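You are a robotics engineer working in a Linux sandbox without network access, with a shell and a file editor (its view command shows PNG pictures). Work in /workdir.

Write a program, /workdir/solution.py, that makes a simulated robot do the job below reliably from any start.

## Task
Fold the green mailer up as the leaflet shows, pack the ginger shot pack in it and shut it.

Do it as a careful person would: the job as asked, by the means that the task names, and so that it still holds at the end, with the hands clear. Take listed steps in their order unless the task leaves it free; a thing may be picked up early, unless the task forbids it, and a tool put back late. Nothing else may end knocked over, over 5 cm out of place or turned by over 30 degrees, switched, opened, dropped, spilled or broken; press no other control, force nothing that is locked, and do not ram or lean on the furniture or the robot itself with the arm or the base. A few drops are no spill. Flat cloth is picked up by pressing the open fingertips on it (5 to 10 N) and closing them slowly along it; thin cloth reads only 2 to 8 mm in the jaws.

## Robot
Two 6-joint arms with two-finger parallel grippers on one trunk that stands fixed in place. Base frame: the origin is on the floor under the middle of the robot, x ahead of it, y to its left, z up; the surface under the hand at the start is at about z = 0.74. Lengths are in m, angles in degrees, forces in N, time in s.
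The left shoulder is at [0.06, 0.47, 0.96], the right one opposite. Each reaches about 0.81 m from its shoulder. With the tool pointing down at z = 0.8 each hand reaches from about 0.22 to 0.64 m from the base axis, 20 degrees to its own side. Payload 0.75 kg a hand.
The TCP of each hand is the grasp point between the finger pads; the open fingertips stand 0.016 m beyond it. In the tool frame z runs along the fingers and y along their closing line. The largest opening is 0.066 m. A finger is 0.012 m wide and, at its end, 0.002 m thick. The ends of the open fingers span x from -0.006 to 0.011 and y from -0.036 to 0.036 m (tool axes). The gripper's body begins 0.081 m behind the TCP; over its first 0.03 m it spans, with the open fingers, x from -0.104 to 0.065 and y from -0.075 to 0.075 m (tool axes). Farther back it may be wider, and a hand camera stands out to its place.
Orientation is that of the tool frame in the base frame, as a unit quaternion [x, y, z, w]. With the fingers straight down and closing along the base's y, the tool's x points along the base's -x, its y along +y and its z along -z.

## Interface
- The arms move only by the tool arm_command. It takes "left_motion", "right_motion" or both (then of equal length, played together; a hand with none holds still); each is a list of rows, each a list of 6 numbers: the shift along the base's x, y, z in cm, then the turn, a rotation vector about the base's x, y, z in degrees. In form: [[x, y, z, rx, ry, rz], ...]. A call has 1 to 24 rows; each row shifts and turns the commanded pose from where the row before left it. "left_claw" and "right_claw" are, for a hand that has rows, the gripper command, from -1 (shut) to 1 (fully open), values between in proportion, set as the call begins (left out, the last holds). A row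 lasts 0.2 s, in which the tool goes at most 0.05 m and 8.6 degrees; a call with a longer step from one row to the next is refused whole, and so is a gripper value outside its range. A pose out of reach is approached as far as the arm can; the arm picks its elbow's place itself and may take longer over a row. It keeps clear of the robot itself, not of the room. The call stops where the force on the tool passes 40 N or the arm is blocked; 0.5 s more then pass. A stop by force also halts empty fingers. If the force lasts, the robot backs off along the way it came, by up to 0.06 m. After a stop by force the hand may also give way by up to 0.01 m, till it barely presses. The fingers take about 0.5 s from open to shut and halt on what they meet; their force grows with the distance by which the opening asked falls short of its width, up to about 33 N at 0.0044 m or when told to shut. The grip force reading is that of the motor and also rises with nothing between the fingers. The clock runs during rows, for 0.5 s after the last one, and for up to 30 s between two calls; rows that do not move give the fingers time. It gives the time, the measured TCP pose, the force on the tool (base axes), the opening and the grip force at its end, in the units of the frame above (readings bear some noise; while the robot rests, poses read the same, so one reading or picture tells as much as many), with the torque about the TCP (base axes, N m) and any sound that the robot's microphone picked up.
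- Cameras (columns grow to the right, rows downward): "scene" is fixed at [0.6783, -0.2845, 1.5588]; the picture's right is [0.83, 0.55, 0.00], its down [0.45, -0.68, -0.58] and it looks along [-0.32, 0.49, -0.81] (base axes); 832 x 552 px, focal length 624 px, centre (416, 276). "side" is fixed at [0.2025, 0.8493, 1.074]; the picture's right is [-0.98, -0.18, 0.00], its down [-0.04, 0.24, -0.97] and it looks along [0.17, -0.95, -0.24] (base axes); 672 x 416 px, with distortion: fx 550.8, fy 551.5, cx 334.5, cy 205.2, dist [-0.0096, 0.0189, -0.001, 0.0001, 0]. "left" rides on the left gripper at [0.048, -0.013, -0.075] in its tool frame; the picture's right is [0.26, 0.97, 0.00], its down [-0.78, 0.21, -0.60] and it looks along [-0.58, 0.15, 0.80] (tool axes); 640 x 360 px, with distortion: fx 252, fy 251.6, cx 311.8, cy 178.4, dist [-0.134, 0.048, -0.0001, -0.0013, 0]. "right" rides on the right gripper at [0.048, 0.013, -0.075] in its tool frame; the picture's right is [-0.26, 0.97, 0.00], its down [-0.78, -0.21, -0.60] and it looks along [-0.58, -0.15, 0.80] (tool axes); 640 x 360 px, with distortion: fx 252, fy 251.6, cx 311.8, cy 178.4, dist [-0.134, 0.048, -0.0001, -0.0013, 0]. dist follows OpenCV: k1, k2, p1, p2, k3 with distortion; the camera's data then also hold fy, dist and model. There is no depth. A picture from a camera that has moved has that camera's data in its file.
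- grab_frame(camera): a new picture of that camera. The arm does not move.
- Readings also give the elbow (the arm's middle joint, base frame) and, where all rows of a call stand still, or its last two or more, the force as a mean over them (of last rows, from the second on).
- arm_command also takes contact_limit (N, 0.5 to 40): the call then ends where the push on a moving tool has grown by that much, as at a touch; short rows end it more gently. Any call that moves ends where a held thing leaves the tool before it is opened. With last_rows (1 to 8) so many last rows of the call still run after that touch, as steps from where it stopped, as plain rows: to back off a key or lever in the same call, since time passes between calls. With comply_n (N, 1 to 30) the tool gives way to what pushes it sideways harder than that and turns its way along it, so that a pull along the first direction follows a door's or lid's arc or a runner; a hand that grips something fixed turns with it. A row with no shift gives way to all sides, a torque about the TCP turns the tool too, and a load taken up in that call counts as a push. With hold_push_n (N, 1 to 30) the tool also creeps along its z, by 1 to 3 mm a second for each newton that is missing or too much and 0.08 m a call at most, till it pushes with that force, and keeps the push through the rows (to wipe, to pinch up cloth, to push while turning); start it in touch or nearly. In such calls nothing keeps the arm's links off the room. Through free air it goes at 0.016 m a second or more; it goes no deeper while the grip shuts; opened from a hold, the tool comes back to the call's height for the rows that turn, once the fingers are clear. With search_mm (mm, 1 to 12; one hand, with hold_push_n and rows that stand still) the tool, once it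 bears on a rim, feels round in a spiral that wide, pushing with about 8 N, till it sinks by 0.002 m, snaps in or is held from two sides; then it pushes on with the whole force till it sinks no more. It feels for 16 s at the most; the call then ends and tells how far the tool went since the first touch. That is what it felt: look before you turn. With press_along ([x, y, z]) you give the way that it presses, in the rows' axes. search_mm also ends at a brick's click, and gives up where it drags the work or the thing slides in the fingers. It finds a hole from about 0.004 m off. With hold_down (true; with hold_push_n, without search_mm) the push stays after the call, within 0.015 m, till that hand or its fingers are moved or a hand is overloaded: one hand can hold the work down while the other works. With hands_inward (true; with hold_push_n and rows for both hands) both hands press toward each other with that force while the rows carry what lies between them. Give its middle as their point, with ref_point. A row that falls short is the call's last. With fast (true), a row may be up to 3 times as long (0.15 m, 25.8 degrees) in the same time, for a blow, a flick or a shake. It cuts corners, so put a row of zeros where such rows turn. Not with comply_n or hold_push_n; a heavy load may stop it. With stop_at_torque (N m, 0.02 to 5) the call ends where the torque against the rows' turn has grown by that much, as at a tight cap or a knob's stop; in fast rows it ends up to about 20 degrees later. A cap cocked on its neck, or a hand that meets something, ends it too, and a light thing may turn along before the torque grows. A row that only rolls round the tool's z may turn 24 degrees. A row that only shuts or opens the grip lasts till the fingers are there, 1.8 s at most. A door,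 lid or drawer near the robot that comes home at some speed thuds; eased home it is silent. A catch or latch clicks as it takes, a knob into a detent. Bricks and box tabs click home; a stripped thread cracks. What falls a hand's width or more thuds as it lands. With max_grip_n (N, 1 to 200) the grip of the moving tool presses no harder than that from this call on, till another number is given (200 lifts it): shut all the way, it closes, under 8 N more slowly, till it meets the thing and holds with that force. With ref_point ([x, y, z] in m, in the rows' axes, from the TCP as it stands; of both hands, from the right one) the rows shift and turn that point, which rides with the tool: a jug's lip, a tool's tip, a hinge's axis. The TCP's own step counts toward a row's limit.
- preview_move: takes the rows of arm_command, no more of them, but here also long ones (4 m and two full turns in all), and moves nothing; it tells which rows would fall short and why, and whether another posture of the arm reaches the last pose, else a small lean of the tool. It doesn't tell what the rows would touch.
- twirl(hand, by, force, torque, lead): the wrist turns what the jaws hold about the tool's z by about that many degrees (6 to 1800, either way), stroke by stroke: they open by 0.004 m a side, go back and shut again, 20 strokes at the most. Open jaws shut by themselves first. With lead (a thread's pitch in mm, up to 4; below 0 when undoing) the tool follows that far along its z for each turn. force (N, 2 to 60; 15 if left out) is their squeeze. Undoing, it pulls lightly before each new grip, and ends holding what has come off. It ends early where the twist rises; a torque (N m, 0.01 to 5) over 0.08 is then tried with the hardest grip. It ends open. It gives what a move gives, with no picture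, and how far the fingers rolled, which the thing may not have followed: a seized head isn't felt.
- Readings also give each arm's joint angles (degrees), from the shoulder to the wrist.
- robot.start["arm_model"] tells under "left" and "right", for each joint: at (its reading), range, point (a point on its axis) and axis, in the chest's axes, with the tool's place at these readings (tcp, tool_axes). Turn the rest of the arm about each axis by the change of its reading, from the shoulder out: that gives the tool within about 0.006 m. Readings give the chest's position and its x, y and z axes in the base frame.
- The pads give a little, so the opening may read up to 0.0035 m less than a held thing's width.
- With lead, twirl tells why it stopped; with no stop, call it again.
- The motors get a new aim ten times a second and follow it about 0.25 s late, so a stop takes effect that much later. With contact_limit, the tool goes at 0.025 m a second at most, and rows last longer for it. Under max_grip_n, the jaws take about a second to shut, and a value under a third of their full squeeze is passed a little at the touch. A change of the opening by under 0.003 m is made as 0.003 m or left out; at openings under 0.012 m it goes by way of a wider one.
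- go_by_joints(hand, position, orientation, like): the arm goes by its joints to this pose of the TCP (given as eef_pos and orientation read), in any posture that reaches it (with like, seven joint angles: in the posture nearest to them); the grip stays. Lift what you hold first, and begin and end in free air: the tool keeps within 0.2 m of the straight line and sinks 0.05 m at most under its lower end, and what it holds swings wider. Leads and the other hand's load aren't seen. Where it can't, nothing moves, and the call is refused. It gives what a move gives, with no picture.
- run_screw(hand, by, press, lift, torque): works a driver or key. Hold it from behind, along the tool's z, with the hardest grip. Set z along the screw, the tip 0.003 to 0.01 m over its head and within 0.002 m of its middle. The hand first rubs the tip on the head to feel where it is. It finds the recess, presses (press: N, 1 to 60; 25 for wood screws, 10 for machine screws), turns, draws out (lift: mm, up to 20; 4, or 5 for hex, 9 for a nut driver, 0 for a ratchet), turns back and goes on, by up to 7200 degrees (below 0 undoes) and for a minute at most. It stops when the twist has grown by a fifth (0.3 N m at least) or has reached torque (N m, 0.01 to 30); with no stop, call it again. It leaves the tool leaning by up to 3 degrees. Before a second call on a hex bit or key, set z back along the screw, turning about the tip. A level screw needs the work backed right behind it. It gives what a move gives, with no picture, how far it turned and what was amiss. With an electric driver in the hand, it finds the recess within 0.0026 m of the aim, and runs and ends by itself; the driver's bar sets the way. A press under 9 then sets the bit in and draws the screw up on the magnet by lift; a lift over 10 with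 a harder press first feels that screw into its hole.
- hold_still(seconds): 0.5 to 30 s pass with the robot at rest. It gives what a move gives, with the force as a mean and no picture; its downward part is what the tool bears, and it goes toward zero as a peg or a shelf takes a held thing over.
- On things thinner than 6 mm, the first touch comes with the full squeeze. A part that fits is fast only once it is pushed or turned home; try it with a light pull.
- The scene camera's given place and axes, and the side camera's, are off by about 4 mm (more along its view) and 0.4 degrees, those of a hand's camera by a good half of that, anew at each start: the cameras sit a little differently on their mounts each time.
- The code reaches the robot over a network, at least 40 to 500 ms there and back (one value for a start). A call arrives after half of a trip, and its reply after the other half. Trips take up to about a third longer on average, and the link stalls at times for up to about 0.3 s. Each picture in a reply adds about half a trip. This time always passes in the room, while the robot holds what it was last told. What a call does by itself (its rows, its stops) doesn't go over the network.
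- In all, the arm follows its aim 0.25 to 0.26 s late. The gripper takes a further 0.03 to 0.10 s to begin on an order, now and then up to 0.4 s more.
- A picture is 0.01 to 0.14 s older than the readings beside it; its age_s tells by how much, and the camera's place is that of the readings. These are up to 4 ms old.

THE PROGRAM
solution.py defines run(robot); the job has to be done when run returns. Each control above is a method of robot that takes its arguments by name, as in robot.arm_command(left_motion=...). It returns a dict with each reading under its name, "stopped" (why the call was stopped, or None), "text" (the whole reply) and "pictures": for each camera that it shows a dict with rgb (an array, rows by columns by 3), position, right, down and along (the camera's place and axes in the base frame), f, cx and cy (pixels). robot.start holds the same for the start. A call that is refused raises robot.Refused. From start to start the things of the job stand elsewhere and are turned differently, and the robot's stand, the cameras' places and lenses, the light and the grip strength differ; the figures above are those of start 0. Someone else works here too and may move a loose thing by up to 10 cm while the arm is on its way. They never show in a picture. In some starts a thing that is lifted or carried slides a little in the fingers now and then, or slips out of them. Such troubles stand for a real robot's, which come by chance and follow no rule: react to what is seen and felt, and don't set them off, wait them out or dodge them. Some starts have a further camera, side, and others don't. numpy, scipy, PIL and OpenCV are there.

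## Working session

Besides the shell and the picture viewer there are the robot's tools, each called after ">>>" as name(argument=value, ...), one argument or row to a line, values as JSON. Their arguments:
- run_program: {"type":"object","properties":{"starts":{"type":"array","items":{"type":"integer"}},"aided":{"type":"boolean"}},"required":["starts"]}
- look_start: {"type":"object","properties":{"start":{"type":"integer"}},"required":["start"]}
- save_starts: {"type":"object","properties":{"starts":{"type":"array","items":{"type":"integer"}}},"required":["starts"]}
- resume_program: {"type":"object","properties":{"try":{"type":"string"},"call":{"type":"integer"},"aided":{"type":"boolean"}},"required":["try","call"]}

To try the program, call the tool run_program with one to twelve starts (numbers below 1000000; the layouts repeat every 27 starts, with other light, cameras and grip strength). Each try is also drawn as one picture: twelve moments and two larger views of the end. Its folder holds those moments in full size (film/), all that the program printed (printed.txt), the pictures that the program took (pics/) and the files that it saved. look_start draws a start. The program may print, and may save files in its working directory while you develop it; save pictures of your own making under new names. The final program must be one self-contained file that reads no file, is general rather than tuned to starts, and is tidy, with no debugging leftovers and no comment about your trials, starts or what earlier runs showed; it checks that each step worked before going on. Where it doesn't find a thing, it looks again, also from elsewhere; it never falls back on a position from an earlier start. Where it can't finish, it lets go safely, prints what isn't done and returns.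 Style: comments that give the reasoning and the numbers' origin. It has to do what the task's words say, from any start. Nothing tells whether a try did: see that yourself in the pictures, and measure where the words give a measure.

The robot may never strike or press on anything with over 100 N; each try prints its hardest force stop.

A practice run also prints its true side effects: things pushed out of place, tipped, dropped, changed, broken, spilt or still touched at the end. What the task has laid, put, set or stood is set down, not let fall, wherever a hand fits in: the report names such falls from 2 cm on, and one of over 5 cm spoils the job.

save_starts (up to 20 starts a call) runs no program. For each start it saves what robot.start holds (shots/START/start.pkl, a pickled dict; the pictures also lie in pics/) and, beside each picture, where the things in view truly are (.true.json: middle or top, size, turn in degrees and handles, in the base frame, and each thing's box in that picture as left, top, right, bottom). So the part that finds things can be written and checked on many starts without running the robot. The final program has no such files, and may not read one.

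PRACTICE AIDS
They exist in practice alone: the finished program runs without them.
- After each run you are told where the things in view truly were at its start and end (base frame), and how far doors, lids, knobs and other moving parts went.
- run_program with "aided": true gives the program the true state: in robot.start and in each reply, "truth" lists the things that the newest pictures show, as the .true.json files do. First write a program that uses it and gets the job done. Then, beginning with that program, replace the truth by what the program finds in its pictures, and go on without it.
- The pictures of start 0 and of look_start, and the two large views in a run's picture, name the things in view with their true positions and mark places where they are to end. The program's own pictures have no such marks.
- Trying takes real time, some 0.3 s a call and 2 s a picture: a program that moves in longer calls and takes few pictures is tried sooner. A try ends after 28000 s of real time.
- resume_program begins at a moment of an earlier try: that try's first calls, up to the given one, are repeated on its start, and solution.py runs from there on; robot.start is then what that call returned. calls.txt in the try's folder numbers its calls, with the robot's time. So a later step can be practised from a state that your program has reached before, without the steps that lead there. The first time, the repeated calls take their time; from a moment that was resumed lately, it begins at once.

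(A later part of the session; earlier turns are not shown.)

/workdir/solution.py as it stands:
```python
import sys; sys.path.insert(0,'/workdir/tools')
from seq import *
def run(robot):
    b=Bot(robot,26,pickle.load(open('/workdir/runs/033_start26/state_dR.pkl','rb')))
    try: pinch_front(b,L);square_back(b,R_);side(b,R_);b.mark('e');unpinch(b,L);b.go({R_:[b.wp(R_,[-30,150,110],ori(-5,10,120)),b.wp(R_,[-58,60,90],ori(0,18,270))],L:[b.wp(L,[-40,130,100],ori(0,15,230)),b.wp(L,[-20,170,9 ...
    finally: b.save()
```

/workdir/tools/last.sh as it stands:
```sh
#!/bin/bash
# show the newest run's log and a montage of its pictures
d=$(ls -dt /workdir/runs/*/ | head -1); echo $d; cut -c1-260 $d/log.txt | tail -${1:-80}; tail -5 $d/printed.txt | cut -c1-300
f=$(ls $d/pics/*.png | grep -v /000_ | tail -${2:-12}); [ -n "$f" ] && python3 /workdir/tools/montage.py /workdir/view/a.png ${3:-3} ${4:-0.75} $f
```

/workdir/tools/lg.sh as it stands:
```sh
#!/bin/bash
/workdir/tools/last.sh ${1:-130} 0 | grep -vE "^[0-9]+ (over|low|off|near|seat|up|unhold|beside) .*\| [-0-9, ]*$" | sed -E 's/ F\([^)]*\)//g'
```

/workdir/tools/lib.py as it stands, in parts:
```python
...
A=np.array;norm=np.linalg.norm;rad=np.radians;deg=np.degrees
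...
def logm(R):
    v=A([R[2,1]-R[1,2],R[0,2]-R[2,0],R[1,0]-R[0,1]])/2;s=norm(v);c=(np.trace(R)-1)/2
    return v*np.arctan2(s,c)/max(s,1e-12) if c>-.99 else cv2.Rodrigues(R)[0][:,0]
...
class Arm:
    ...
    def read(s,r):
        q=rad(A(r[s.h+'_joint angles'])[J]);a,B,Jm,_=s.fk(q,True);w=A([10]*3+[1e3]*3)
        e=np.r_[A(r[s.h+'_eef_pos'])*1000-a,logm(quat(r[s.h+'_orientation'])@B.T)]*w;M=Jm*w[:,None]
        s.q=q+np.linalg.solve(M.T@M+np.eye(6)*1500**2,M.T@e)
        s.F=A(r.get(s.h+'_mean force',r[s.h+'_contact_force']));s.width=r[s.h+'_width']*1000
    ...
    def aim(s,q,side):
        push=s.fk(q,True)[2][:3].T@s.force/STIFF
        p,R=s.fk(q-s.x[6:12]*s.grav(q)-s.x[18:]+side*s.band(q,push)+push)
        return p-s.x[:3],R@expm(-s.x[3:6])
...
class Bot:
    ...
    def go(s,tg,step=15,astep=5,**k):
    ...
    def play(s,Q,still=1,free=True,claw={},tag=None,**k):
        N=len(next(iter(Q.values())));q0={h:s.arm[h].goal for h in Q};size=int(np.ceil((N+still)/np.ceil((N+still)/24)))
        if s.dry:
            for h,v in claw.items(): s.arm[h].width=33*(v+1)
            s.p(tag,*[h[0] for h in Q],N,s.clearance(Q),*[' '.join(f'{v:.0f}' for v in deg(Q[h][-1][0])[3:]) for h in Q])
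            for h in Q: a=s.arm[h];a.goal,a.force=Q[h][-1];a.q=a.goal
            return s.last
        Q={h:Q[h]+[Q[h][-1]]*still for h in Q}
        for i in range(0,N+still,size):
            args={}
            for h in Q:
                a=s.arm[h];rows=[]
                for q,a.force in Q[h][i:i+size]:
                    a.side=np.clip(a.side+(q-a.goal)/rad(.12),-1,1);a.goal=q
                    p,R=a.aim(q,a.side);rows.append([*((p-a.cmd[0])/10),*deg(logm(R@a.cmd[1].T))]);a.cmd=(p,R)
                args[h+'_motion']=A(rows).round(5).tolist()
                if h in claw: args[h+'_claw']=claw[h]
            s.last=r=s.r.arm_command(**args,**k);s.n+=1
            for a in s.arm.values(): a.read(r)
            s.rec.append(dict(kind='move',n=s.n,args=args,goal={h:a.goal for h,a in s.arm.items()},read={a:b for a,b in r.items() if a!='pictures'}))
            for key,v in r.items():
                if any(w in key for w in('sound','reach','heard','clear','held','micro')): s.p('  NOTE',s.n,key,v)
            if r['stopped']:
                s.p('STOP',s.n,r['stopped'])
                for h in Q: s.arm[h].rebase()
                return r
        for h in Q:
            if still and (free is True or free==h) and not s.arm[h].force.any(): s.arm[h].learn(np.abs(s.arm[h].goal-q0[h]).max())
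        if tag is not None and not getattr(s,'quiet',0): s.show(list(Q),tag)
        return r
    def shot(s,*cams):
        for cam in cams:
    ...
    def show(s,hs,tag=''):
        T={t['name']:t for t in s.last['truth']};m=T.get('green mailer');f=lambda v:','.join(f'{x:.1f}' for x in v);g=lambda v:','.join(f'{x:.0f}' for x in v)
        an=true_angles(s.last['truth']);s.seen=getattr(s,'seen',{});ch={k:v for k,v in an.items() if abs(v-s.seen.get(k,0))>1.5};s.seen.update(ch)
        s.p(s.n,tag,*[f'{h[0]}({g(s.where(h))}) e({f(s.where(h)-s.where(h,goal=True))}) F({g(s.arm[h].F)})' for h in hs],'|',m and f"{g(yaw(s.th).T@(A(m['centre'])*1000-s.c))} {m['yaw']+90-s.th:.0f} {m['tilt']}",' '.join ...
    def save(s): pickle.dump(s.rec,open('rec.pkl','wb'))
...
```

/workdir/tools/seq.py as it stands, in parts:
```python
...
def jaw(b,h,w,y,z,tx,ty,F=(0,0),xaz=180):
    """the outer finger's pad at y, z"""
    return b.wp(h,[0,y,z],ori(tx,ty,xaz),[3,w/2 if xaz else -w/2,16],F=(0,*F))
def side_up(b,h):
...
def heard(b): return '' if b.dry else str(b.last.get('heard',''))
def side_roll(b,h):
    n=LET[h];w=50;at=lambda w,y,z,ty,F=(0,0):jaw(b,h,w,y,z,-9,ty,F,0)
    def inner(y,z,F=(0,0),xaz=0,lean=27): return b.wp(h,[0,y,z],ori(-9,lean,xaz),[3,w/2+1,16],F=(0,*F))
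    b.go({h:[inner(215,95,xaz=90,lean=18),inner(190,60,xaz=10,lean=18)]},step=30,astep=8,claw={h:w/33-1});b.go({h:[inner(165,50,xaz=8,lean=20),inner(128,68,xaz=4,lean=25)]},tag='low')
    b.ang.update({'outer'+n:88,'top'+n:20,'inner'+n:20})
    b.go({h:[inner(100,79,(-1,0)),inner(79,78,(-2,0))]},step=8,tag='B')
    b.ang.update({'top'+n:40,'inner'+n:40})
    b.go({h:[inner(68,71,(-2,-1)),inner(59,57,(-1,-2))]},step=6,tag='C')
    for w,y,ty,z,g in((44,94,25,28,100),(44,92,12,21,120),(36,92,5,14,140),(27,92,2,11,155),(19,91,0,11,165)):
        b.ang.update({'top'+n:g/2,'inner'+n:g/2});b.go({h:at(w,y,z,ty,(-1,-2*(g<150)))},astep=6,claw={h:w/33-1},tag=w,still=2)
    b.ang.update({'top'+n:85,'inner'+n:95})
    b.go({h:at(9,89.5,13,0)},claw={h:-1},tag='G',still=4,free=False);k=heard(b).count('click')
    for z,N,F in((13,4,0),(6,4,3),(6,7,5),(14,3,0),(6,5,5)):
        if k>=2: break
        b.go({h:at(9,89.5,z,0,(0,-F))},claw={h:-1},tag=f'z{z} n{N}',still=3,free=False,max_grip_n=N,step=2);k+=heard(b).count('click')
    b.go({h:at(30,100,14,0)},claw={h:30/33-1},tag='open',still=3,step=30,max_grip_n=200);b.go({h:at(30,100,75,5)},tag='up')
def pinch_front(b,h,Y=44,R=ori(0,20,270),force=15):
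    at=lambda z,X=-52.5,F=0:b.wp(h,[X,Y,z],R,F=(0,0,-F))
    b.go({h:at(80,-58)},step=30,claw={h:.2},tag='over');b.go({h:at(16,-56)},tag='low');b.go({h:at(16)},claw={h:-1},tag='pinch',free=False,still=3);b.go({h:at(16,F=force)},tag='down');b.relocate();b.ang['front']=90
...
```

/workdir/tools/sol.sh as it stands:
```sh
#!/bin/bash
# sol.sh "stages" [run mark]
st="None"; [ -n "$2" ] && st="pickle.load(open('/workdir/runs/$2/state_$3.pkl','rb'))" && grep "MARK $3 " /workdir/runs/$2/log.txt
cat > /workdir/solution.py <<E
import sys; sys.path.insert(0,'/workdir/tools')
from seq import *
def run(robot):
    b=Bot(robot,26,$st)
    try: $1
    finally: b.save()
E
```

View /workdir/start0/pics/000_scene.png

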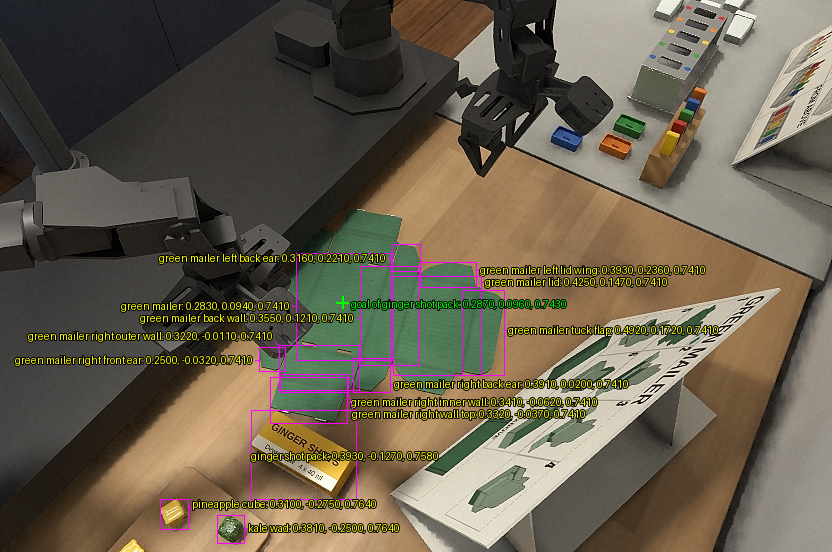

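>>> resume_program(
  try="033_start26",
  call=146,
  aided=true,
)

```text
start 26: the program crashed; ended at 452 s after 27 calls; force stops 0; side effects: gift front is still touched; picture: runs/043_start26/film.png
truly, at the start (base frame, m): green mailer middle [0.358, 0.054, 0.741], turned -93.0 degrees; ginger shot pack middle [0.537, -0.212, 0.758], turned 97.0 degrees; green mailer inside top [0.362, 0.054, 0.743], turned -93.0 degrees; kale wad middle [0.481, -0.35, 0.764], turned -85.0 degrees; pineapple cube middle [0.41, -0.375, 0.764], turned -111.0 degrees; green mailer right inner wall middle [0.35, -0.112, 0.741], turned to 0.0 degrees (shut 90.0, open 0.0); green mailer right wall top middle [0.351, -0.085, 0.741], turned to 0.0 degrees (shut 90.0, open 0.0); kale wad middle [0.477, -0.407, 0.764], turned -98.0 degrees; pineapple cube middle [0.405, -0.435, 0.764], turned -97.0 degrees; green mailer right back ear middle [0.428, -0.057, 0.741], turned to 0.0 degrees (shut 90.0, open 0.0); green mailer right outer wall middle [0.353, -0.058, 0.741], turned to 0.0 degrees (shut 90.0, open 0.0); green mailer front wall middle [0.282, 0.058, 0.741], turned to 0.0 degrees (shut 90.0, open 0.0); small chopping board middle [0.445, -0.435, 0.746], turned -90.0 degrees; green mailer left front ear middle [0.288, 0.165, 0.741], turned to -0.0 degrees (shut 90.0, open 0.0); green mailer right lid wing middle [0.506, -0.047, 0.741], turned to 0.0 degrees (shut 90.0, open 0.0); green mailer right front ear middle [0.278, -0.05, 0.741], turned to -0.0 degrees (shut 90.0, open 0.0)
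truly, at the end (base frame, m): green mailer middle [0.413, 0.015, 0.742], turned -88.0 degrees; ginger shot pack middle [0.537, -0.212, 0.758], turned 97.0 degrees; green mailer left front ear middle [0.38, 0.101, 0.764], turned to 84.4 degrees (shut 90.0, open 0.0); green mailer front wall middle [0.36, 0.014, 0.765], turned to 90.3 degrees (shut 90.0, open 0.0); green mailer left outer wall middle [0.41, 0.128, 0.742], turned to 0.2 degrees (shut 90.0, open 0.0); green mailer right inner wall middle [0.416, -0.108, 0.809], turned to 7.3 degrees (shut 90.0, open 0.0); green mailer left back ear middle [0.443, 0.102, 0.766], turned to 86.7 degrees (shut 90.0, open 0.0); green mailer right wall top middle [0.416, -0.104, 0.782], turned to 24.8 degrees (shut 90.0, open 0.0); green mailer left wall top middle [0.409, 0.155, 0.742], turned to 0.2 degrees (shut 90.0, open 0.0); green mailer back wall middle [0.467, 0.017, 0.766], turned to 84.2 degrees (shut 90.0, open 0.0); green mailer right lid wing middle [0.476, -0.077, 0.841], turned to 1.5 degrees (shut 90.0, open 0.0); green mailer left inner wall middle [0.408, 0.182, 0.742], turned to -0.0 degrees (shut 90.0, open 0.0); green mailer right outer wall middle [0.415, -0.088, 0.76], turned to 50.9 degrees (shut 90.0, open 0.0); green mailer right front ear middle [0.385, -0.071, 0.764], turned to 88.3 degrees (shut 90.0, open 0.0); green mailer left lid wing middle [0.471, 0.111, 0.841], turned to 1.3 degrees (shut 90.0, open 0.0); green mailer lid middle [0.474, 0.017, 0.84], turned to 1.4 degrees (shut 90.0, open 0.0)
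truly, parts that move: green mailer right inner wall turns from 90 (shut) to 0 (open) degrees: 0 at the start, 0 to 18.7 on the way, 7.3 at the end; green mailer right wall top turns from 90 (shut) to 0 (open) degrees: 0 at the start, 0 to 48.9 on the way, 24.8 at the end; green mailer right back ear turns from 90 (shut) to 0 (open) degrees: 0 at the start, 0 to 90 on the way, 85.7 at the end; green mailer right outer wall turns from 90 (shut) to 0 (open) degrees: 0 at the start, 0 to 90.5 on the way, 50.9 at the end; green mailer front wall turns from 90 (shut) to 0 (open) degrees: 0 at the start, 0 to 90.7 on the way, 90.3 at the end; green mailer left front ear turns from 90 (shut) to 0 (open) degrees: -0 at the start, -0 to 84.4 on the way, 84.4 at the end; green mailer right lid wing turns from 90 (shut) to 0 (open) degrees: 0 at the start, 0 to 1.5 on the way, 1.5 at the end; green mailer right front ear turns from 90 (shut) to 0 (open) degrees: -0 at the start, -0 to 90 on the way, 88.3 at the end
Traceback (most recent call last):
  File "solution.py", line 5, in run
    try: pinch_front(b,L);square_back(b,R_);side(b,R_);b.mark('e');unpinch(b,L);b.go({R_:[b.wp(R_,[-30,150,110],ori(-5,10,120)),b.wp(R_,[-58,60,90],ori(0,18,270))],L:[b.wp(L,[-40,130,100],ori(0,15,230)),b.wp(L,[-20,170,90],ori(0,10,180))]},step=25,astep=8);pinch_front(b,R_);side(b,L);unpinch(b,R_);b.mark('f');b.shot('side','scene')
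                                            ~~~~^^^^^^
  File "/workdir/tools/seq.py", line 179, in side
    def side(b,h): side_curl(b,h);side_up(b,h);side_roll(b,h)
                                               ~~~~~~~~~^^^^^
  File "/workdir/tools/seq.py", line 158, in side_roll
    b.go({h:[inner(215,95,xaz=90,lean=18),inner(190,60,xaz=10,lean=18)]},step=30,astep=8,claw={h:w/33-1});b.go({h:[inner(165,50,xaz=8,lean=20),inner(128,68,xaz=4,lean=25)]},tag='low')
    ~~~~^^^^^^^^^^^^^^^^^^^^^^^^^^^^^^^^^^^^^^^^^^^^^^^^^^^^^^^^^^^^^^^^^^^^^^^^^^^^^^^^^^^^^^^^^^^^^^^^^
  File "/workdir/tools/lib.py", line 119, in go
    return s.play(Q,**k)
           ~~~~~~^^^^^^^
  File "/workdir/tools/lib.py", line 157, in play
    s.last=r=s.r.arm_command(**args,**k);s.n+=1
             ~~~~~~~~~~~~~~~^^^^^^^^^^^^
Refused: row 1 steps farther than a row can; nothing moved
```

```bash
cd /workdir; python3 - <<'E'
p='/workdir/tools/lib.py'
s=open(p).read()
old=s[s.index("        Q={h:Q[h]+[Q[h][-1]]*still for h in Q}"):s.index("            s.last=r=s.r.arm_command")]
new='''        Q={h:Q[h]+[Q[h][-1]]*still for h in Q};rows={h:[] for h in Q}
        for i in range(N+still):
            step={}
            for h in Q:
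                a=s.arm[h];q,a.force=Q[h][i];a.side=np.clip(a.side+(q-a.goal)/rad(.12),-1,1);a.goal=q
                p,R=a.aim(q,a.side);step[h]=A([*((p-a.cmd[0])/10),*deg(logm(R@a.cmd[1].T))]);a.cmd=(p,R)
            n=int(max(max(norm(v[:3])/4.9,norm(v[3:])/8.5) for v in step.values()))+1
            for h in Q: rows[h]+=[step[h]/n]*n
        M=len(rows[h]);size=int(np.ceil(M/np.ceil(M/24)))
        for i in range(0,M,size):
            args={h+'_motion':A(rows[h][i:i+size]).round(5).tolist() for h in Q};args.update({h+'_claw':v for h,v in claw.items()})
'''
s=s.replace(old,new)
open(p,'w').write(s)
E
tools/lg.sh
```

```text
/workdir/runs/043_start26/
147 over l(-58,44,80) e(0.2,-0.3,0.3) | -1,1,2 0 0 front=74 bearL=87 fearL=84 bearR=86 fearR=88
148 low l(-56,44,15) e(-0.4,0.1,-0.7) | -1,1,2 0 0 back=79
149 pinch l(-53,44,16) e(-0.2,-0.1,-0.1) | 1,1,2 0 0 front=89
150 down l(-53,44,15) e(-0.1,0.0,-0.7) | 0,1,2 -1 0 
151 behind r(97,101,104) e(1.9,0.9,-0.9) | 0,0,2 0 0 
152 pushed r(53,99,107) e(1.2,-0.6,2.5) | 0,0,2 0 0 back=93 lid=2
153 off r(83,169,104) e(-1.5,-0.8,-1.4) | 0,0,2 0 0 back=85
158 edge r(-7,157,7) e(-1.4,1.3,1.1) | 0,1,2 0 0 
  stall -1.4 z 1.5 free 7.5
159 curled r(-6,126,55) e(-0.4,0.8,1.0) | 1,2,1 1 0 topR=48 innerR=19
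161 back r(-7,164,33) e(-1.2,0.4,-0.3) | 1,2,2 1 0 topR=24 innerR=6
165 wedge r(1,129,27) e(1.5,1.9,0.1) | 1,2,2 1 0 
166 wedge r(1,105,27) e(0.7,-0.4,-1.7) | 1,2,2 1 0 outerR=10
167 40 r(2,93,50) e(2.0,-1.1,2.7) | 2,3,2 1 0 outerR=42
168 70 r(-0,73,57) e(0.8,-1.4,3.0) | 1,3,2 1 0 outerR=70
169 90 r(-0,59,55) e(1.0,-1.3,0.7) | 1,3,1 1 0 bearR=89 outerR=89
171 back r(-0,92,47) e(-0.1,0.7,-1.2) | 2,3,2 2 0 bearR=86 outerR=51
    return self._answer()
           ~~~~~~~~~~~~^^
Refused: row 1 steps farther than a row can; nothing movedls: cannot access '/workdir/runs/043_start26//pics/*.png': No such file or directory
```

>>> resume_program(
  try="033_start26",
  call=146,
  aided=true,
)

```text
start 26: the program ran to its end; ended at 593 s after 90 calls; force stops 0; side effects: none; picture: runs/044_start26/film.png
truly, at the start (base frame, m): green mailer middle [0.358, 0.054, 0.741], turned -93.0 degrees; ginger shot pack middle [0.537, -0.212, 0.758], turned 97.0 degrees; green mailer inside top [0.362, 0.054, 0.743], turned -93.0 degrees; kale wad middle [0.481, -0.35, 0.764], turned -85.0 degrees; pineapple cube middle [0.41, -0.375, 0.764], turned -111.0 degrees; green mailer right inner wall middle [0.35, -0.112, 0.741], turned to 0.0 degrees (shut 90.0, open 0.0); green mailer right wall top middle [0.351, -0.085, 0.741], turned to 0.0 degrees (shut 90.0, open 0.0); kale wad middle [0.477, -0.407, 0.764], turned -98.0 degrees; pineapple cube middle [0.405, -0.435, 0.764], turned -97.0 degrees; green mailer right back ear middle [0.428, -0.057, 0.741], turned to 0.0 degrees (shut 90.0, open 0.0); green mailer right outer wall middle [0.353, -0.058, 0.741], turned to 0.0 degrees (shut 90.0, open 0.0); green mailer front wall middle [0.282,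 0.058, 0.741], turned to 0.0 degrees (shut 90.0, open 0.0); small chopping board middle [0.445, -0.435, 0.746], turned -90.0 degrees; green mailer left front ear middle [0.288, 0.165, 0.741], turned to -0.0 degrees (shut 90.0, open 0.0); green mailer right lid wing middle [0.506, -0.047, 0.741], turned to 0.0 degrees (shut 90.0, open 0.0); green mailer right front ear middle [0.278, -0.05, 0.741], turned to -0.0 degrees (shut 90.0, open 0.0)
truly, at the end (base frame, m): green mailer middle [0.414, 0.01, 0.741], turned -89.0 degrees; ginger shot pack middle [0.537, -0.212, 0.758], turned 97.0 degrees; green mailer inside top [0.418, 0.01, 0.743], turned -89.0 degrees; green mailer left wall top middle [0.413, 0.095, 0.79], turned to 77.7 degrees (shut 90.0, open 0.0); green mailer left lid wing middle [0.468, 0.105, 0.842], turned to 1.3 degrees (shut 90.0, open 0.0); green mailer left inner wall middle [0.413, 0.091, 0.767], turned to 101.3 degrees (shut 90.0, open 0.0); green mailer left outer wall middle [0.413, 0.098, 0.766], turned to 89.5 degrees (shut 90.0, open 0.0); green mailer left front ear middle [0.383, 0.095, 0.764], turned to 89.5 degrees (shut 90.0, open 0.0); green mailer right wall top middle [0.415, -0.075, 0.79], turned to 81.4 degrees (shut 90.0, open 0.0); green mailer right front ear middle [0.385, -0.076, 0.764], turned to 89.4 degrees (shut 90.0, open 0.0); green mailer right inner wall middle [0.415, -0.072, 0.767], turned to 97.6 degrees (shut 90.0, open 0.0); green mailer right outer wall middle [0.415, -0.079, 0.766], turned to 89.5 degrees (shut 90.0, open 0.0); green mailer lid middle [0.47, 0.01, 0.84], turned to 0.5 degrees (shut 90.0, open 0.0); green mailer front wall middle [0.361, 0.009, 0.765], turned to 90.2 degrees (shut 90.0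, open 0.0); green mailer back wall middle [0.467, 0.01, 0.766], turned to 87.9 degrees (shut 90.0, open 0.0); green mailer right lid wing middle [0.471, -0.084, 0.842], turned to 0.7 degrees (shut 90.0, open 0.0)
truly, parts that move: green mailer right inner wall turns from 90 (shut) to 0 (open) degrees: 0 at the start, 0 to 109 on the way, 97.6 at the end; green mailer right wall top turns from 90 (shut) to 0 (open) degrees: 0 at the start, 0 to 98.6 on the way, 81.4 at the end; green mailer right back ear turns from 90 (shut) to 0 (open) degrees: 0 at the start, 0 to 90.1 on the way, 89.4 at the end; green mailer right outer wall turns from 90 (shut) to 0 (open) degrees: 0 at the start, 0 to 90.5 on the way, 89.5 at the end; green mailer front wall turns from 90 (shut) to 0 (open) degrees: 0 at the start, 0 to 91.4 on the way, 90.2 at the end; green mailer left front ear turns from 90 (shut) to 0 (open) degrees: -0 at the start, -0 to 90 on the way, 89.5 at the end; green mailer right lid wing turns from 90 (shut) to 0 (open) degrees: 0 at the start, 0 to 0.7 on the way, 0.7 at the end; green mailer right front ear turns from 90 (shut) to 0 (open) degrees: -0 at the start, -0 to 90 on the way, 89.4 at the end
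```

```bash
cd /workdir; tools/lg.sh;python3 tools/crop.py - 1.3 2 side scene
```

```text
/workdir/runs/044_start26/
147 over l(-57,44,80) e(0.6,0.4,0.0) | -1,1,2 0 0 front=74 bearL=87 fearL=84 bearR=86 fearR=88
148 low l(-57,45,14) e(-0.7,1.5,-2.2) | -1,1,2 0 0 back=79
149 pinch l(-52,43,17) e(0.3,-1.5,1.1) | 1,-1,4 0 2 front=88
150 down l(-53,45,14) e(-0.1,1.0,-1.9) | 1,1,2 0 0 front=90
151 behind r(96,101,105) e(1.1,0.8,-0.5) | 0,0,2 0 0 
152 pushed r(53,100,106) e(0.6,0.0,1.3) | 0,0,2 0 0 back=93
153 off r(83,169,105) e(-1.8,-0.9,-0.4) | 0,0,2 0 0 back=85
158 edge r(-7,157,7) e(-1.3,1.8,1.2) | -1,0,2 0 0 
  stall -1.9 z 1.5 free 7.6
159 curled r(-6,127,55) e(0.0,1.1,0.2) | 0,1,1 0 0 outerR=5 topR=44 innerR=18
161 back r(-7,164,33) e(-1.4,0.1,-0.3) | 0,1,2 0 0 outerR=0 topR=22 innerR=7
165 wedge r(1,128,27) e(1.4,0.9,-0.0) | 0,1,2 0 0 
166 wedge r(0,104,27) e(0.4,-0.8,-1.8) | 0,1,2 0 0 outerR=11
167 40 r(1,92,49) e(0.8,-1.4,1.6) | 0,2,3 1 1 outerR=41
168 70 r(-1,74,55) e(0.4,-1.3,1.2) | 0,2,3 1 1 outerR=70
169 90 r(-1,60,55) e(0.7,-1.1,0.5) | 0,2,1 1 0 bearR=90 fearR=90 outerR=90
171 back r(-0,90,48) e(-0.0,-0.7,-0.7) | 1,2,2 1 0 bearR=86 fearR=88 outerR=51
175 B r(0,100,67) e(-0.7,-1.7,0.3) | 1,2,2 1 0 bearR=89 outerR=87 topR=25
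176 C r(-0,81,46) e(-1.1,-1.1,0.5) | 1,2,1 1 0 fearR=90 outerR=90 topR=68 innerR=16
177 44 r(-1,73,38) e(-0.2,-1.0,0.9) | 1,2,1 1 0 topR=86
178 44 r(-1,68,28) e(-0.3,-2.2,2.2) | 1,2,1 1 0 topR=93 innerR=27
179 36 r(-2,71,18) e(-2.0,-2.8,2.9) | 1,2,1 1 0 topR=98 innerR=42
180 27 r(-2,75,14) e(-1.7,-3.7,3.0) | 1,3,1 1 0 innerR=55
181 19 r(-2,77,14) e(-1.9,-4.5,3.1) | 1,3,1 1 0 outerR=89 innerR=62
182 G r(-1,83,16) e(-1.4,-1.6,2.5) | 1,3,2 1 0 topR=71 innerR=109
183 z13 n4 r(-2,84,16) e(-1.5,-1.5,2.5) | 1,3,2 1 0 
  NOTE 184 heard click, click
184 z6 n4 r(-1,84,7) e(-0.8,-1.2,1.0) | 1,3,1 1 0 back=88 topR=81 innerR=99
185 open r(-3,87,11) e(-3.1,2.5,-3.2) | 1,3,1 1 0 
MARK e call 186
194 pinch r(-52,44,16) e(0.9,0.1,-0.2) | 1,-1,2 0 0 
195 down r(-52,44,15) e(0.7,0.5,-0.6) | 1,-1,2 0 0 
200 edge l(-8,156,6) e(-1.8,0.4,-0.5) | -0,-1,2 0 0 
  stall -0.5 z -0.3 free 7.5
201 curled l(-6,125,54) e(-0.2,-0.1,0.8) | -0,-2,1 0 0 outerL=5 topL=47 innerL=14
203 back l(-6,161,34) e(0.3,-1.5,1.1) | -0,-2,1 0 0 outerL=0 topL=24 innerL=3
207 wedge l(-1,127,27) e(-1.4,-0.1,0.5) | -0,-2,1 0 0 outerL=2
208 wedge l(-0,106,29) e(-0.2,1.1,0.4) | -0,-2,2 0 0 outerL=12 topL=26
209 40 l(1,94,50) e(1.2,0.6,2.6) | 1,-3,2 -1 0 outerL=40 topL=24
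210 70 l(-0,74,56) e(0.6,-0.4,2.4) | 1,-3,1 -1 0 fearL=88 outerL=68
211 90 l(-0,59,55) e(0.9,-1.4,0.9) | 1,-3,1 -1 0 bearL=89 fearL=89 outerL=88
213 back l(-1,91,49) e(-0.7,0.2,0.3) | 1,-3,1 -1 0 bearL=87 fearL=86 outerL=51
217 B l(1,100,67) e(0.0,-2.0,0.7) | 1,-3,1 -1 0 bearL=89 fearL=89 outerL=87 topL=27
218 C l(0,81,46) e(-0.5,-1.3,0.9) | 1,-3,1 -1 0 outerL=90 topL=68 innerL=12
219 44 l(1,73,38) e(1.3,-0.9,0.7) | 1,-3,1 -1 0 topL=89
220 44 l(0,68,28) e(0.4,-2.5,2.4) | 1,-3,1 -1 0 topL=100 innerL=19
221 36 l(-1,70,17) e(-0.6,-4.1,1.5) | 1,-3,1 -1 0 innerL=41
222 27 l(-0,74,14) e(-0.2,-4.1,2.5) | 1,-4,1 -1 0 innerL=57
223 19 l(-0,75,14) e(-0.4,-6.3,2.8) | 1,-4,1 -1 0 outerL=89 topL=97 innerL=63
224 G l(-1,82,15) e(-0.9,-3.2,1.6) | 1,-4,2 -1 0 topL=73 innerL=107
225 z13 n4 l(-1,82,15) e(-1.2,-3.0,1.7) | 1,-3,2 -1 0 
226 z6 n4 l(-1,82,15) e(-0.7,-3.0,8.8) | 1,-3,1 -1 0 
227 z6 n7 l(-1,82,15) e(-0.7,-3.0,8.8) | 1,-3,1 -1 0 
228 z14 n3 l(-3,83,14) e(-3.3,-1.8,0.4) | -0,-2,2 0 0 topL=74 innerL=106
229 z6 n5 l(-2,83,15) e(-2.3,-2.2,8.8) | -0,-3,1 0 0 
230 open l(-1,85,14) e(-1.2,0.1,0.0) | -0,-3,1 0 0 topL=76 innerL=102
MARK f call 234
['285_side.png', '286_scene.png']
```

View /workdir/view/a.png

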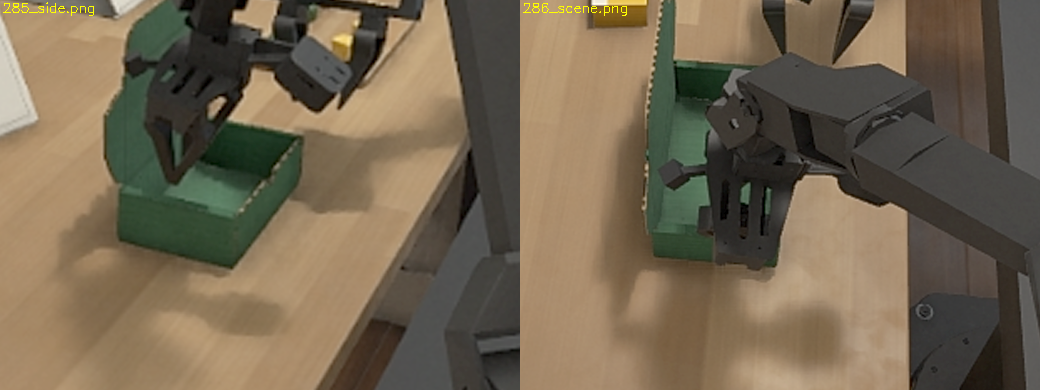

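```bash
cd /workdir; python3 - <<'E'
import pickle,numpy as np
r=pickle.load(open('runs/044_start26/rec.pkl','rb'))
for x in r:
    if x['kind']=='move' and (180<=x['n']<=185 or 222<=x['n']<=231):
        h='right' if x['n']<200 else 'left';d=x['read']
        print(x['n'],round(d['clock'],1),d[h+'_width'],d[h+'_grasp_force'],d[h+'_contact_force'],d.get(h+'_mean force'),d[h+'_wrist_torque'],np.array(x['args'][h+'_motion']).sum(0).round(2))
print(d['text'][:1500])
E
```

```text
180 470.8 0.0272 0.8 [-3.9, -3.5, 2.9] [-2.86, -3.09, 3.46] [0.12, -0.01, -0.02] [ 0.05 -0.27 -0.3  -2.82 -0.09 -0.12]
181 472.2 0.0226 16.7 [-1.7, -2.7, 1.5] [-2.85, -2.34, 1.83] [0.48, 0.05, -0.04] [-0.02 -0.24 -0.07 -2.    0.04 -0.08]
182 474.1 0.0083 25.9 [0.1, 2.0, -3.2] [1.28, 3.01, -1.77] [-0.04, -0.03, 0.02] [ 0.53 -0.34  2.01  1.44 -1.26 -0.23]
183 475.7 0.009 4.7 [1.3, 3.8, -4.2] [1.24, 3.18, -3.04] [-0.04, 0.01, -0.01] [0. 0. 0. 0. 0. 0.]
184 478.0 0.0094 2.8 [0.4, 1.6, 4.4] [0.24, 1.04, 5.56] [-0.09, 0.01, 0.0] [-0.57 -0.67 -3.07 -2.01  1.69 -0.13]
185 479.7 0.0304 0.1 [2.1, 2.8, -2.2] [1.02, 1.87, -2.36] [0.05, -0.09, 0.0] [ 0.48  0.57  3.17  1.73 -1.41  0.07]
222 568.3 0.0269 0.7 [-0.7, 1.1, 2.7] [-2.02, 2.58, 3.17] [0.02, 0.06, 0.03] [ 0.15  0.29 -0.21  2.84 -0.36  0.38]
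223 569.8 0.0222 16.6 [-2.1, 3.4, 3.0] [-2.37, 2.63, 3.53] [-0.54, 0.06, -0.05] [ 0.04  0.25 -0.    2.   -0.15  0.28]
224 571.7 0.0084 20.8 [2.0, -3.9, -3.4] [1.76, -4.01, -1.92] [-0.06, -0.06, 0.03] [ 0.46  0.26  2.03 -1.42 -1.2  -0.18]
225 573.3 0.0084 20.7 [1.4, -3.4, -3.2] [1.22, -3.81, -4.09] [-0.07, -0.04, -0.01] [0. 0. 0. 0. 0. 0.]
226 575.6 0.0084 20.9 [-5.0, 3.1, 18.7] [-5.6, 3.14, 19.29] [0.23, 0.18, 0.02] [-0.59  0.67 -3.04  1.95  1.74  0.3 ]
227 577.3 0.0084 20.3 [-5.8, 5.3, 17.7] [-6.85, 5.81, 16.63] [0.06, -0.09, -0.07] [-0.05  0.05 -0.1   0.1   0.11  0.02]
228 579.6 0.0084 20.4 [1.5, -4.7, -4.5] [0.93, -4.08, -4.56] [0.04, -0.06, 0.05] [ 0.58 -0.68  3.27 -1.86 -1.64 -0.2 ]
229 581.9 0.0084 20.5 [-10.6, 7.7, 18.4] [-8.77, 7.24, 18.28] [0.15, 0.01, 0.03] [-0.58  0.68 -3.27  1.86  1.63  0.21]
230 583.8 0.0304 0.0 [2.3, -1.7, -2.3] [1.72, -2.45, -2.51] [-0.09, -0.06, -0.02] [ 0.58 -0.68  3.27 -1.86 -1.64 -0.21]
231 585.9 0.0304 0.0 [1.9, -2.9, -1.1] None [-0.11, -0.1, 0.01] [-0.25  0.39  5.94 -4.76  0.24 -0.06]
clock: 585.9
left_eef_pos: [0.4094, 0.0984, 0.8281]
left_orientation: [0.996, -0.013, 0.088, 0.008]
left_contact_force: [1.9, -2.9, -1.1]
left_wrist_torque: [-0.11, -0.1, 0.01]
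left_width: 0.0304
left_grasp_force: 0.0
left_joint angles: [49.5, 35.2, 0.0, 83.9, -8.6, 53.7, -127.3]
left_elbow: [0.2039, 0.3011, 1.171]
right_eef_pos: [0.3646, -0.0447, 0.7708]
right_orientation: [0.71, 0.68, 0.117, -0.139]
right_contact_force: [0.2, 1.1, 9.3]
right_wrist_torque: [0.04, -0.05, -0.02]
right_width: 0.0019
right_grasp_force: 29.3
right_joint angles: [48.9, 40.4, 0.0, 89.4, 24.4, 37.4, 123.5]
right_elbow: [0.218, -0.2889, 1.15]
left joints allow a turn about the tool's z of: [40.0, -300.0]
chest position: [-0.0002, -0.0002, 0.96]
chest axes: [[1.0, 0.0, 0.0001], [0.0, 1.0, 0.0], [-0.0001, 0.0, 1.0]]
```

```bash
cd /workdir; python3 - <<'E'
p='/workdir/tools/lib.py'
s=open(p).read()
s=s.replace("        if tag is not None and not getattr(s,'quiet',0): s.show(list(Q),tag)\n","        if tag is not None and not getattr(s,'quiet',0): s.show(list(Q),tag)\n        pickle.dump((s.n,s.arm,s.c,s.th,s.ang),open(f'state_{s.n}.pkl','wb')) if tag is not None else 0\n")
s=s.replace("""F({g(s.arm[h].F)})' for h in hs]""","""F({g(s.arm[h].F)}) w{s.arm[h].width:.0f}/{s.last[h+"_grasp_force"]:.0f}' for h in hs]""")
open(p,'w').write(s)
p='/workdir/tools/seq.py'
s=open(p).read()
old=s[s.index("    for w,y,ty,z,g in((44,94"):s.index("def pinch_front")]
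new='''    for w,y,ty,z,g in((44,94,25,28,100),(44,92,12,21,120),(36,92,5,14,140),(27,92,2,11,155)):
        b.ang.update({'top'+n:g/2,'inner'+n:g/2});b.go({h:at(w,y,z,ty,(-1,-2*(g<150)))},astep=6,claw={h:w/33-1},tag=w,still=2)
    b.ang.update({'top'+n:85,'inner'+n:95})
def latch(b,h,N=10):
    at=lambda w,y,z,ty=0,F=0:jaw(b,h,w,y,z,-9,ty,(0,-F),0);k=0
    for z,F in((15,0),(11,8),(7,14),(5,20)):
        b.go({h:at(9,89.5,z,0,F)},claw={h:-1},tag=f'z{z}',still=3 if F else 10,free=False,max_grip_n=N,step=2);k+=heard(b).count('click')
        if k>=2: break
    b.go({h:at(30,100,12)},claw={h:30/33-1},tag='open',still=3,step=30,max_grip_n=200);b.go({h:at(30,100,75,5)},tag='up')
'''
s=s.replace(old,new).replace("side_up(b,h);side_roll(b,h)","side_up(b,h);side_roll(b,h);latch(b,h)")
open(p,'w').write(s)
E
grep -n "def run" -B3 -A5 tools/sol.sh | head -3
tools/sol.sh "unpinch(b,L);b.go({R_:[b.wp(R_,[-30,150,110],ori(-5,10,120)),b.wp(R_,[-58,60,90],ori(0,18,270))],L:[b.wp(L,[-40,130,100],ori(0,15,230)),b.wp(L,[-20,170,90],ori(0,10,180))]},step=25,astep=8);pinch_front(b,R_);side(b,L);unpinch(b,R_);b.mark('f')" 044_start26 e
```

```text
4-cat > /workdir/solution.py <<E
5-import sys; sys.path.insert(0,'/workdir/tools')
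6-from seq import *
MARK e call 186
```

>>> resume_program(
  try="044_start26",
  call=186,
  aided=true,
)

```text
start 26: the program ran to its end; ended at 588 s after 45 calls; force stops 0; side effects: none; picture: runs/045_start26/film.png
truly, at the start (base frame, m): green mailer middle [0.358, 0.054, 0.741], turned -93.0 degrees; ginger shot pack middle [0.537, -0.212, 0.758], turned 97.0 degrees; green mailer inside top [0.362, 0.054, 0.743], turned -93.0 degrees; kale wad middle [0.481, -0.35, 0.764], turned -85.0 degrees; pineapple cube middle [0.41, -0.375, 0.764], turned -111.0 degrees; green mailer right inner wall middle [0.35, -0.112, 0.741], turned to 0.0 degrees (shut 90.0, open 0.0); green mailer right wall top middle [0.351, -0.085, 0.741], turned to 0.0 degrees (shut 90.0, open 0.0); kale wad middle [0.477, -0.407, 0.764], turned -98.0 degrees; pineapple cube middle [0.405, -0.435, 0.764], turned -97.0 degrees; green mailer right back ear middle [0.428, -0.057, 0.741], turned to 0.0 degrees (shut 90.0, open 0.0); green mailer right outer wall middle [0.353, -0.058, 0.741], turned to 0.0 degrees (shut 90.0, open 0.0); green mailer front wall middle [0.282, 0.058, 0.741], turned to 0.0 degrees (shut 90.0, open 0.0); small chopping board middle [0.445, -0.435, 0.746], turned -90.0 degrees; green mailer left front ear middle [0.288, 0.165, 0.741], turned to -0.0 degrees (shut 90.0, open 0.0); green mailer right lid wing middle [0.506, -0.047, 0.741], turned to 0.0 degrees (shut 90.0, open 0.0); green mailer right front ear middle [0.278, -0.05, 0.741], turned to -0.0 degrees (shut 90.0, open 0.0)
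truly, at the end (base frame, m): green mailer middle [0.412, 0.01, 0.741], turned -89.0 degrees; ginger shot pack middle [0.537, -0.212, 0.758], turned 97.0 degrees; green mailer inside top [0.416, 0.01, 0.743], turned -89.0 degrees; green mailer left inner wall middle [0.41, 0.106, 0.799], turned to 36.4 degrees (shut 90.0, open 0.0); green mailer left wall top middle [0.41, 0.127, 0.783], turned to 56.8 degrees (shut 90.0, open 0.0); green mailer left lid wing middle [0.465, 0.106, 0.842], turned to 1.3 degrees (shut 90.0, open 0.0); green mailer left front ear middle [0.381, 0.096, 0.764], turned to 86.8 degrees (shut 90.0, open 0.0); green mailer left outer wall middle [0.41, 0.113, 0.761], turned to 52.1 degrees (shut 90.0, open 0.0); green mailer left back ear middle [0.441, 0.097, 0.765], turned to 86.8 degrees (shut 90.0, open 0.0); green mailer right wall top middle [0.414, -0.075, 0.79], turned to 81.4 degrees (shut 90.0, open 0.0); green mailer right front ear middle [0.385, -0.075, 0.764], turned to 89.4 degrees (shut 90.0, open 0.0); green mailer right inner wall middle [0.414, -0.071, 0.767], turned to 97.6 degrees (shut 90.0, open 0.0); green mailer lid middle [0.468, 0.011, 0.84], turned to 0.6 degrees (shut 90.0, open 0.0); green mailer right outer wall middle [0.414, -0.078, 0.766], turned to 89.5 degrees (shut 90.0, open 0.0); green mailer front wall middle [0.36, 0.009, 0.765], turned to 90.4 degrees (shut 90.0, open 0.0); green mailer back wall middle [0.466, 0.011, 0.766], turned to 88.2 degrees (shut 90.0, open 0.0)
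truly, parts that move: green mailer right inner wall turns from 90 (shut) to 0 (open) degrees: 0 at the start, 0 to 109 on the way, 97.6 at the end; green mailer right wall top turns from 90 (shut) to 0 (open) degrees: 0 at the start, 0 to 98.6 on the way, 81.4 at the end; green mailer right back ear turns from 90 (shut) to 0 (open) degrees: 0 at the start, 0 to 90.1 on the way, 89.4 at the end; green mailer right outer wall turns from 90 (shut) to 0 (open) degrees: 0 at the start, 0 to 90.5 on the way, 89.5 at the end; green mailer front wall turns from 90 (shut) to 0 (open) degrees: 0 at the start, 0 to 91.4 on the way, 90.4 at the end; green mailer left front ear turns from 90 (shut) to 0 (open) degrees: -0 at the start, -0 to 90 on the way, 86.8 at the end; green mailer right lid wing turns from 90 (shut) to 0 (open) degrees: 0 at the start, 0 to 0.7 on the way, 0.7 at the end; green mailer right front ear turns from 90 (shut) to 0 (open) degrees: -0 at the start, -0 to 90 on the way, 89.4 at the end
```

```bash
cd /workdir; tools/lg.sh 2>&1 | tail -22
```

```text
201 curled l(-6,125,55) e(0.2,-0.6,1.5) w66/0 | -0,-2,1 -1 0 outerL=5 topL=48 innerL=14
203 back l(-6,160,33) e(0.4,-2.4,0.6) w66/0 | -0,-2,1 -1 0 outerL=0 topL=25 innerL=1
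207 wedge l(-1,127,27) e(-1.0,-0.2,0.2) w66/0 | -0,-2,1 -1 0 outerL=2
208 wedge l(-0,106,29) e(-0.3,1.2,0.7) w66/0 | -0,-2,2 -1 0 outerL=12 topL=27
209 40 l(1,94,50) e(1.4,0.4,2.6) w66/0 | 1,-3,2 -1 0 outerL=40 topL=25
210 70 l(-0,74,57) e(0.7,-0.6,3.0) w66/1 | 1,-3,1 -1 0 fearL=88 outerL=69
211 90 l(0,60,56) e(1.5,-1.2,2.0) w66/1 | 1,-3,1 -1 0 bearL=89 outerL=88
213 back l(-1,91,48) e(-0.3,0.3,-0.9) w66/0 | 1,-3,1 -1 0 bearL=87 outerL=50
216 low l(-1,153,56) e(-0.3,1.5,-0.5) w50/0 | 1,-3,1 -1 0 outerL=52
217 B l(-0,100,67) e(-1.1,-2.4,0.3) w50/0 | 1,-3,1 -1 0 bearL=89 outerL=87 topL=29
218 C l(-0,80,46) e(-1.2,-2.0,0.9) w50/0 | 1,-3,1 -1 0 fearL=90 outerL=90 topL=70 innerL=10
219 44 l(0,72,38) e(0.8,-1.6,0.9) w44/0 | 1,-3,1 -1 0 topL=90
220 44 l(-0,67,28) e(0.2,-3.3,2.5) w44/0 | 1,-3,1 -1 0 topL=100 innerL=18
221 36 l(-1,69,17) e(-0.8,-4.7,1.6) w36/1 | 1,-3,1 -1 0 innerL=40
222 27 l(-0,74,15) e(-0.0,-4.9,3.4) w26/1 | 2,-3,1 -1 0 innerL=55
223 z15 l(-3,78,16) e(-3.2,-7.5,0.6) w22/8 | -0,-1,2 0 0 outerL=89 topL=97 innerL=62
224 z11 l(-3,78,15) e(-2.9,-7.2,3.8) w22/9 | -0,-1,1 0 0 innerL=63
225 z7 l(-3,78,15) e(-2.6,-7.3,7.6) w22/8 | -0,-1,1 0 0 
226 z5 l(-2,78,13) e(-2.2,-7.0,8.4) w23/10 | -0,-1,1 0 0 
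227 open l(-3,79,14) e(-3.1,-5.9,2.3) w31/1 | -2,0,1 1 0 topL=91
228 up l(1,85,76) e(1.0,-0.5,-0.4) w30/0 | -2,0,1 1 0 bearL=87 fearL=87 outerL=52 topL=57 innerL=36
MARK f call 231
```

```bash
cd /workdir; cat >> tools/seq.py <<'E'
def latch2(b,h,z=7):
    at=lambda w,y,z,ty=0,F=(0,0):jaw(b,h,w,y,z,-9,ty,F,0);k=0
    b.go({h:at(27,91,z,-1)},tag='lower',step=3,free=False)
    for N in(10,12,14,16,18,200):
        b.go({h:at(21,90,z,-1)},claw={h:-1},tag=f'N{N}',still=5,free=False,max_grip_n=N)
        b.go({h:at(15,90,z+3,5,(5,4))},claw={h:-1},tag='roll',still=3,free=False,max_grip_n=N,astep=2)
        if b.arm[h].width<12: break
    b.go({h:at(9,89.5,z+5,0)},tag='mid',still=2,free=False)
    b.go({h:at(9,89.5,z+5,0)},claw={h:10/33-1},tag='ease',still=3,free=False,max_grip_n=200)
    b.go({h:at(9,90.5,z-1,0,(1,-3))},tag='stroke',still=3,free=False,step=2)
    b.go({h:at(30,100,12)},claw={h:30/33-1},tag='open',still=3,step=30,max_grip_n=200);b.go({h:at(30,100,75,5)},tag='up')
E
cat > tools/sol.sh <<'E'
#!/bin/bash
# sol.sh "stages" [run mark]
st="None"; [ -n "$2" ] && st="pickle.load(open('/workdir/runs/$2/state_$3.pkl','rb'))" && (grep "MARK $3 " /workdir/runs/$2/log.txt; ls /workdir/runs/$2/state_$3.pkl)
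cat > /workdir/solution.py <<F
import sys; sys.path.insert(0,'/workdir/tools')
from seq import *
def run(robot):
    b=Bot(robot,26,$st)
    try: $1
    finally: b.save()
F
E
tools/sol.sh "latch2(b,L);unpinch(b,R_);b.mark('f')" 045_start26 222
```

```text
/workdir/runs/045_start26/state_222.pkl
```

>>> resume_program(
  try="045_start26",
  call=222,
  aided=true,
)

```text
start 26: the program ran to its end; ended at 593 s after 13 calls; force stops 0; side effects: none; picture: runs/046_start26/film.png
truly, at the start (base frame, m): green mailer middle [0.358, 0.054, 0.741], turned -93.0 degrees; ginger shot pack middle [0.537, -0.212, 0.758], turned 97.0 degrees; green mailer inside top [0.362, 0.054, 0.743], turned -93.0 degrees; kale wad middle [0.481, -0.35, 0.764], turned -85.0 degrees; pineapple cube middle [0.41, -0.375, 0.764], turned -111.0 degrees; green mailer right inner wall middle [0.35, -0.112, 0.741], turned to 0.0 degrees (shut 90.0, open 0.0); green mailer right wall top middle [0.351, -0.085, 0.741], turned to 0.0 degrees (shut 90.0, open 0.0); kale wad middle [0.477, -0.407, 0.764], turned -98.0 degrees; pineapple cube middle [0.405, -0.435, 0.764], turned -97.0 degrees; green mailer right back ear middle [0.428, -0.057, 0.741], turned to 0.0 degrees (shut 90.0, open 0.0); green mailer right outer wall middle [0.353, -0.058, 0.741], turned to 0.0 degrees (shut 90.0, open 0.0); green mailer front wall middle [0.282, 0.058, 0.741], turned to 0.0 degrees (shut 90.0, open 0.0); small chopping board middle [0.445, -0.435, 0.746], turned -90.0 degrees; green mailer left front ear middle [0.288, 0.165, 0.741], turned to -0.0 degrees (shut 90.0, open 0.0); green mailer right lid wing middle [0.506, -0.047, 0.741], turned to 0.0 degrees (shut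 90.0, open 0.0); green mailer right front ear middle [0.278, -0.05, 0.741], turned to -0.0 degrees (shut 90.0, open 0.0)
truly, at the end (base frame, m): green mailer middle [0.414, 0.01, 0.741], turned -89.0 degrees; ginger shot pack middle [0.537, -0.212, 0.758], turned 97.0 degrees; green mailer inside top [0.418, 0.01, 0.743], turned -89.0 degrees; green mailer left wall top middle [0.413, 0.096, 0.79], turned to 82.0 degrees (shut 90.0, open 0.0); green mailer left lid wing middle [0.466, 0.105, 0.842], turned to 1.3 degrees (shut 90.0, open 0.0); green mailer left inner wall middle [0.413, 0.092, 0.767], turned to 97.1 degrees (shut 90.0, open 0.0); green mailer left outer wall middle [0.413, 0.099, 0.766], turned to 89.5 degrees (shut 90.0, open 0.0); green mailer left front ear middle [0.384, 0.095, 0.764], turned to 89.4 degrees (shut 90.0, open 0.0); green mailer left back ear middle [0.444, 0.096, 0.764], turned to 89.4 degrees (shut 90.0, open 0.0); green mailer right wall top middle [0.416, -0.075, 0.79], turned to 81.4 degrees (shut 90.0, open 0.0); green mailer right front ear middle [0.386, -0.075, 0.764], turned to 89.4 degrees (shut 90.0, open 0.0); green mailer right inner wall middle [0.416, -0.071, 0.767], turned to 97.6 degrees (shut 90.0, open 0.0); green mailer lid middle [0.467, 0.011, 0.84], turned to 0.6 degrees (shut 90.0, open 0.0); green mailer right outer wall middle [0.416, -0.078, 0.766], turned to 89.5 degrees (shut 90.0, open 0.0); green mailer front wall middle [0.362, 0.01, 0.765], turned to 90.4 degrees (shut 90.0, open 0.0); green mailer right lid wing middle [0.469, -0.083, 0.842], turned to 0.7 degrees (shut 90.0, open 0.0)
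truly, parts that move: green mailer right inner wall turns from 90 (shut) to 0 (open) degrees: 0 at the start, 0 to 97.6 on the way, 97.6 at the end; green mailer right wall top turns from 90 (shut) to 0 (open) degrees: 0 at the start, 0 to 81.4 on the way, 81.4 at the end; green mailer right back ear turns from 90 (shut) to 0 (open) degrees: 0 at the start, 0 to 89.4 on the way, 89.4 at the end; green mailer right outer wall turns from 90 (shut) to 0 (open) degrees: 0 at the start, 0 to 89.5 on the way, 89.5 at the end; green mailer front wall turns from 90 (shut) to 0 (open) degrees: 0 at the start, 0 to 90.4 on the way, 90.4 at the end; green mailer left front ear turns from 90 (shut) to 0 (open) degrees: -0 at the start, -0 to 90 on the way, 89.4 at the end; green mailer right lid wing turns from 90 (shut) to 0 (open) degrees: 0 at the start, 0 to 0.7 on the way, 0.7 at the end; green mailer right front ear turns from 90 (shut) to 0 (open) degrees: -0 at the start, -0 to 89.4 on the way, 89.4 at the end
```

```bash
cd /workdir; tools/lg.sh 2>&1 | tail -22
```

```text
ls: cannot access '/workdir/runs/046_start26//pics/*.png': No such file or directory
/workdir/runs/046_start26/
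223 lower l(1,74,11) e(0.8,-4.0,4.5) w26/3 | 2,-4,1 -1 0 front=90 back=88 bearL=90 fearL=90 outerL=90 topL=99 innerL=57 bearR=89 outerR=90 topR=81 innerR=98
224 N10 l(-1,75,11) e(-0.6,-4.4,4.2) w24/8 | 1,-3,1 -1 0 topL=97 innerL=62
225 roll l(-3,78,13) e(-2.5,-4.0,1.9) w21/8 | -0,-1,2 0 0 outerL=89 topL=89 innerL=73
226 N12 l(1,77,12) e(1.0,-2.3,5.3) w19/11 | 2,-3,1 -1 0 outerL=90 topL=81 innerL=84
227 roll l(-1,83,12) e(-0.6,0.1,1.5) w10/5 | 1,-2,1 -1 0 topL=71 innerL=109
228 mid l(-1,83,12) e(-1.0,-1.6,0.1) w9/11 | 1,-2,1 -1 0 topL=77 innerL=103
229 ease l(-1,83,12) e(-0.8,-1.8,-0.2) w10/2 | 1,-2,1 -1 0 topL=79 innerL=100
  NOTE 230 heard click, click
230 stroke l(-2,84,6) e(-2.2,-1.9,0.2) w10/1 | 1,-2,1 -1 0 topL=82 innerL=98
231 open l(-0,83,13) e(-0.2,-1.7,1.0) w30/0 | 1,-2,1 -1 0 
MARK f call 235
```

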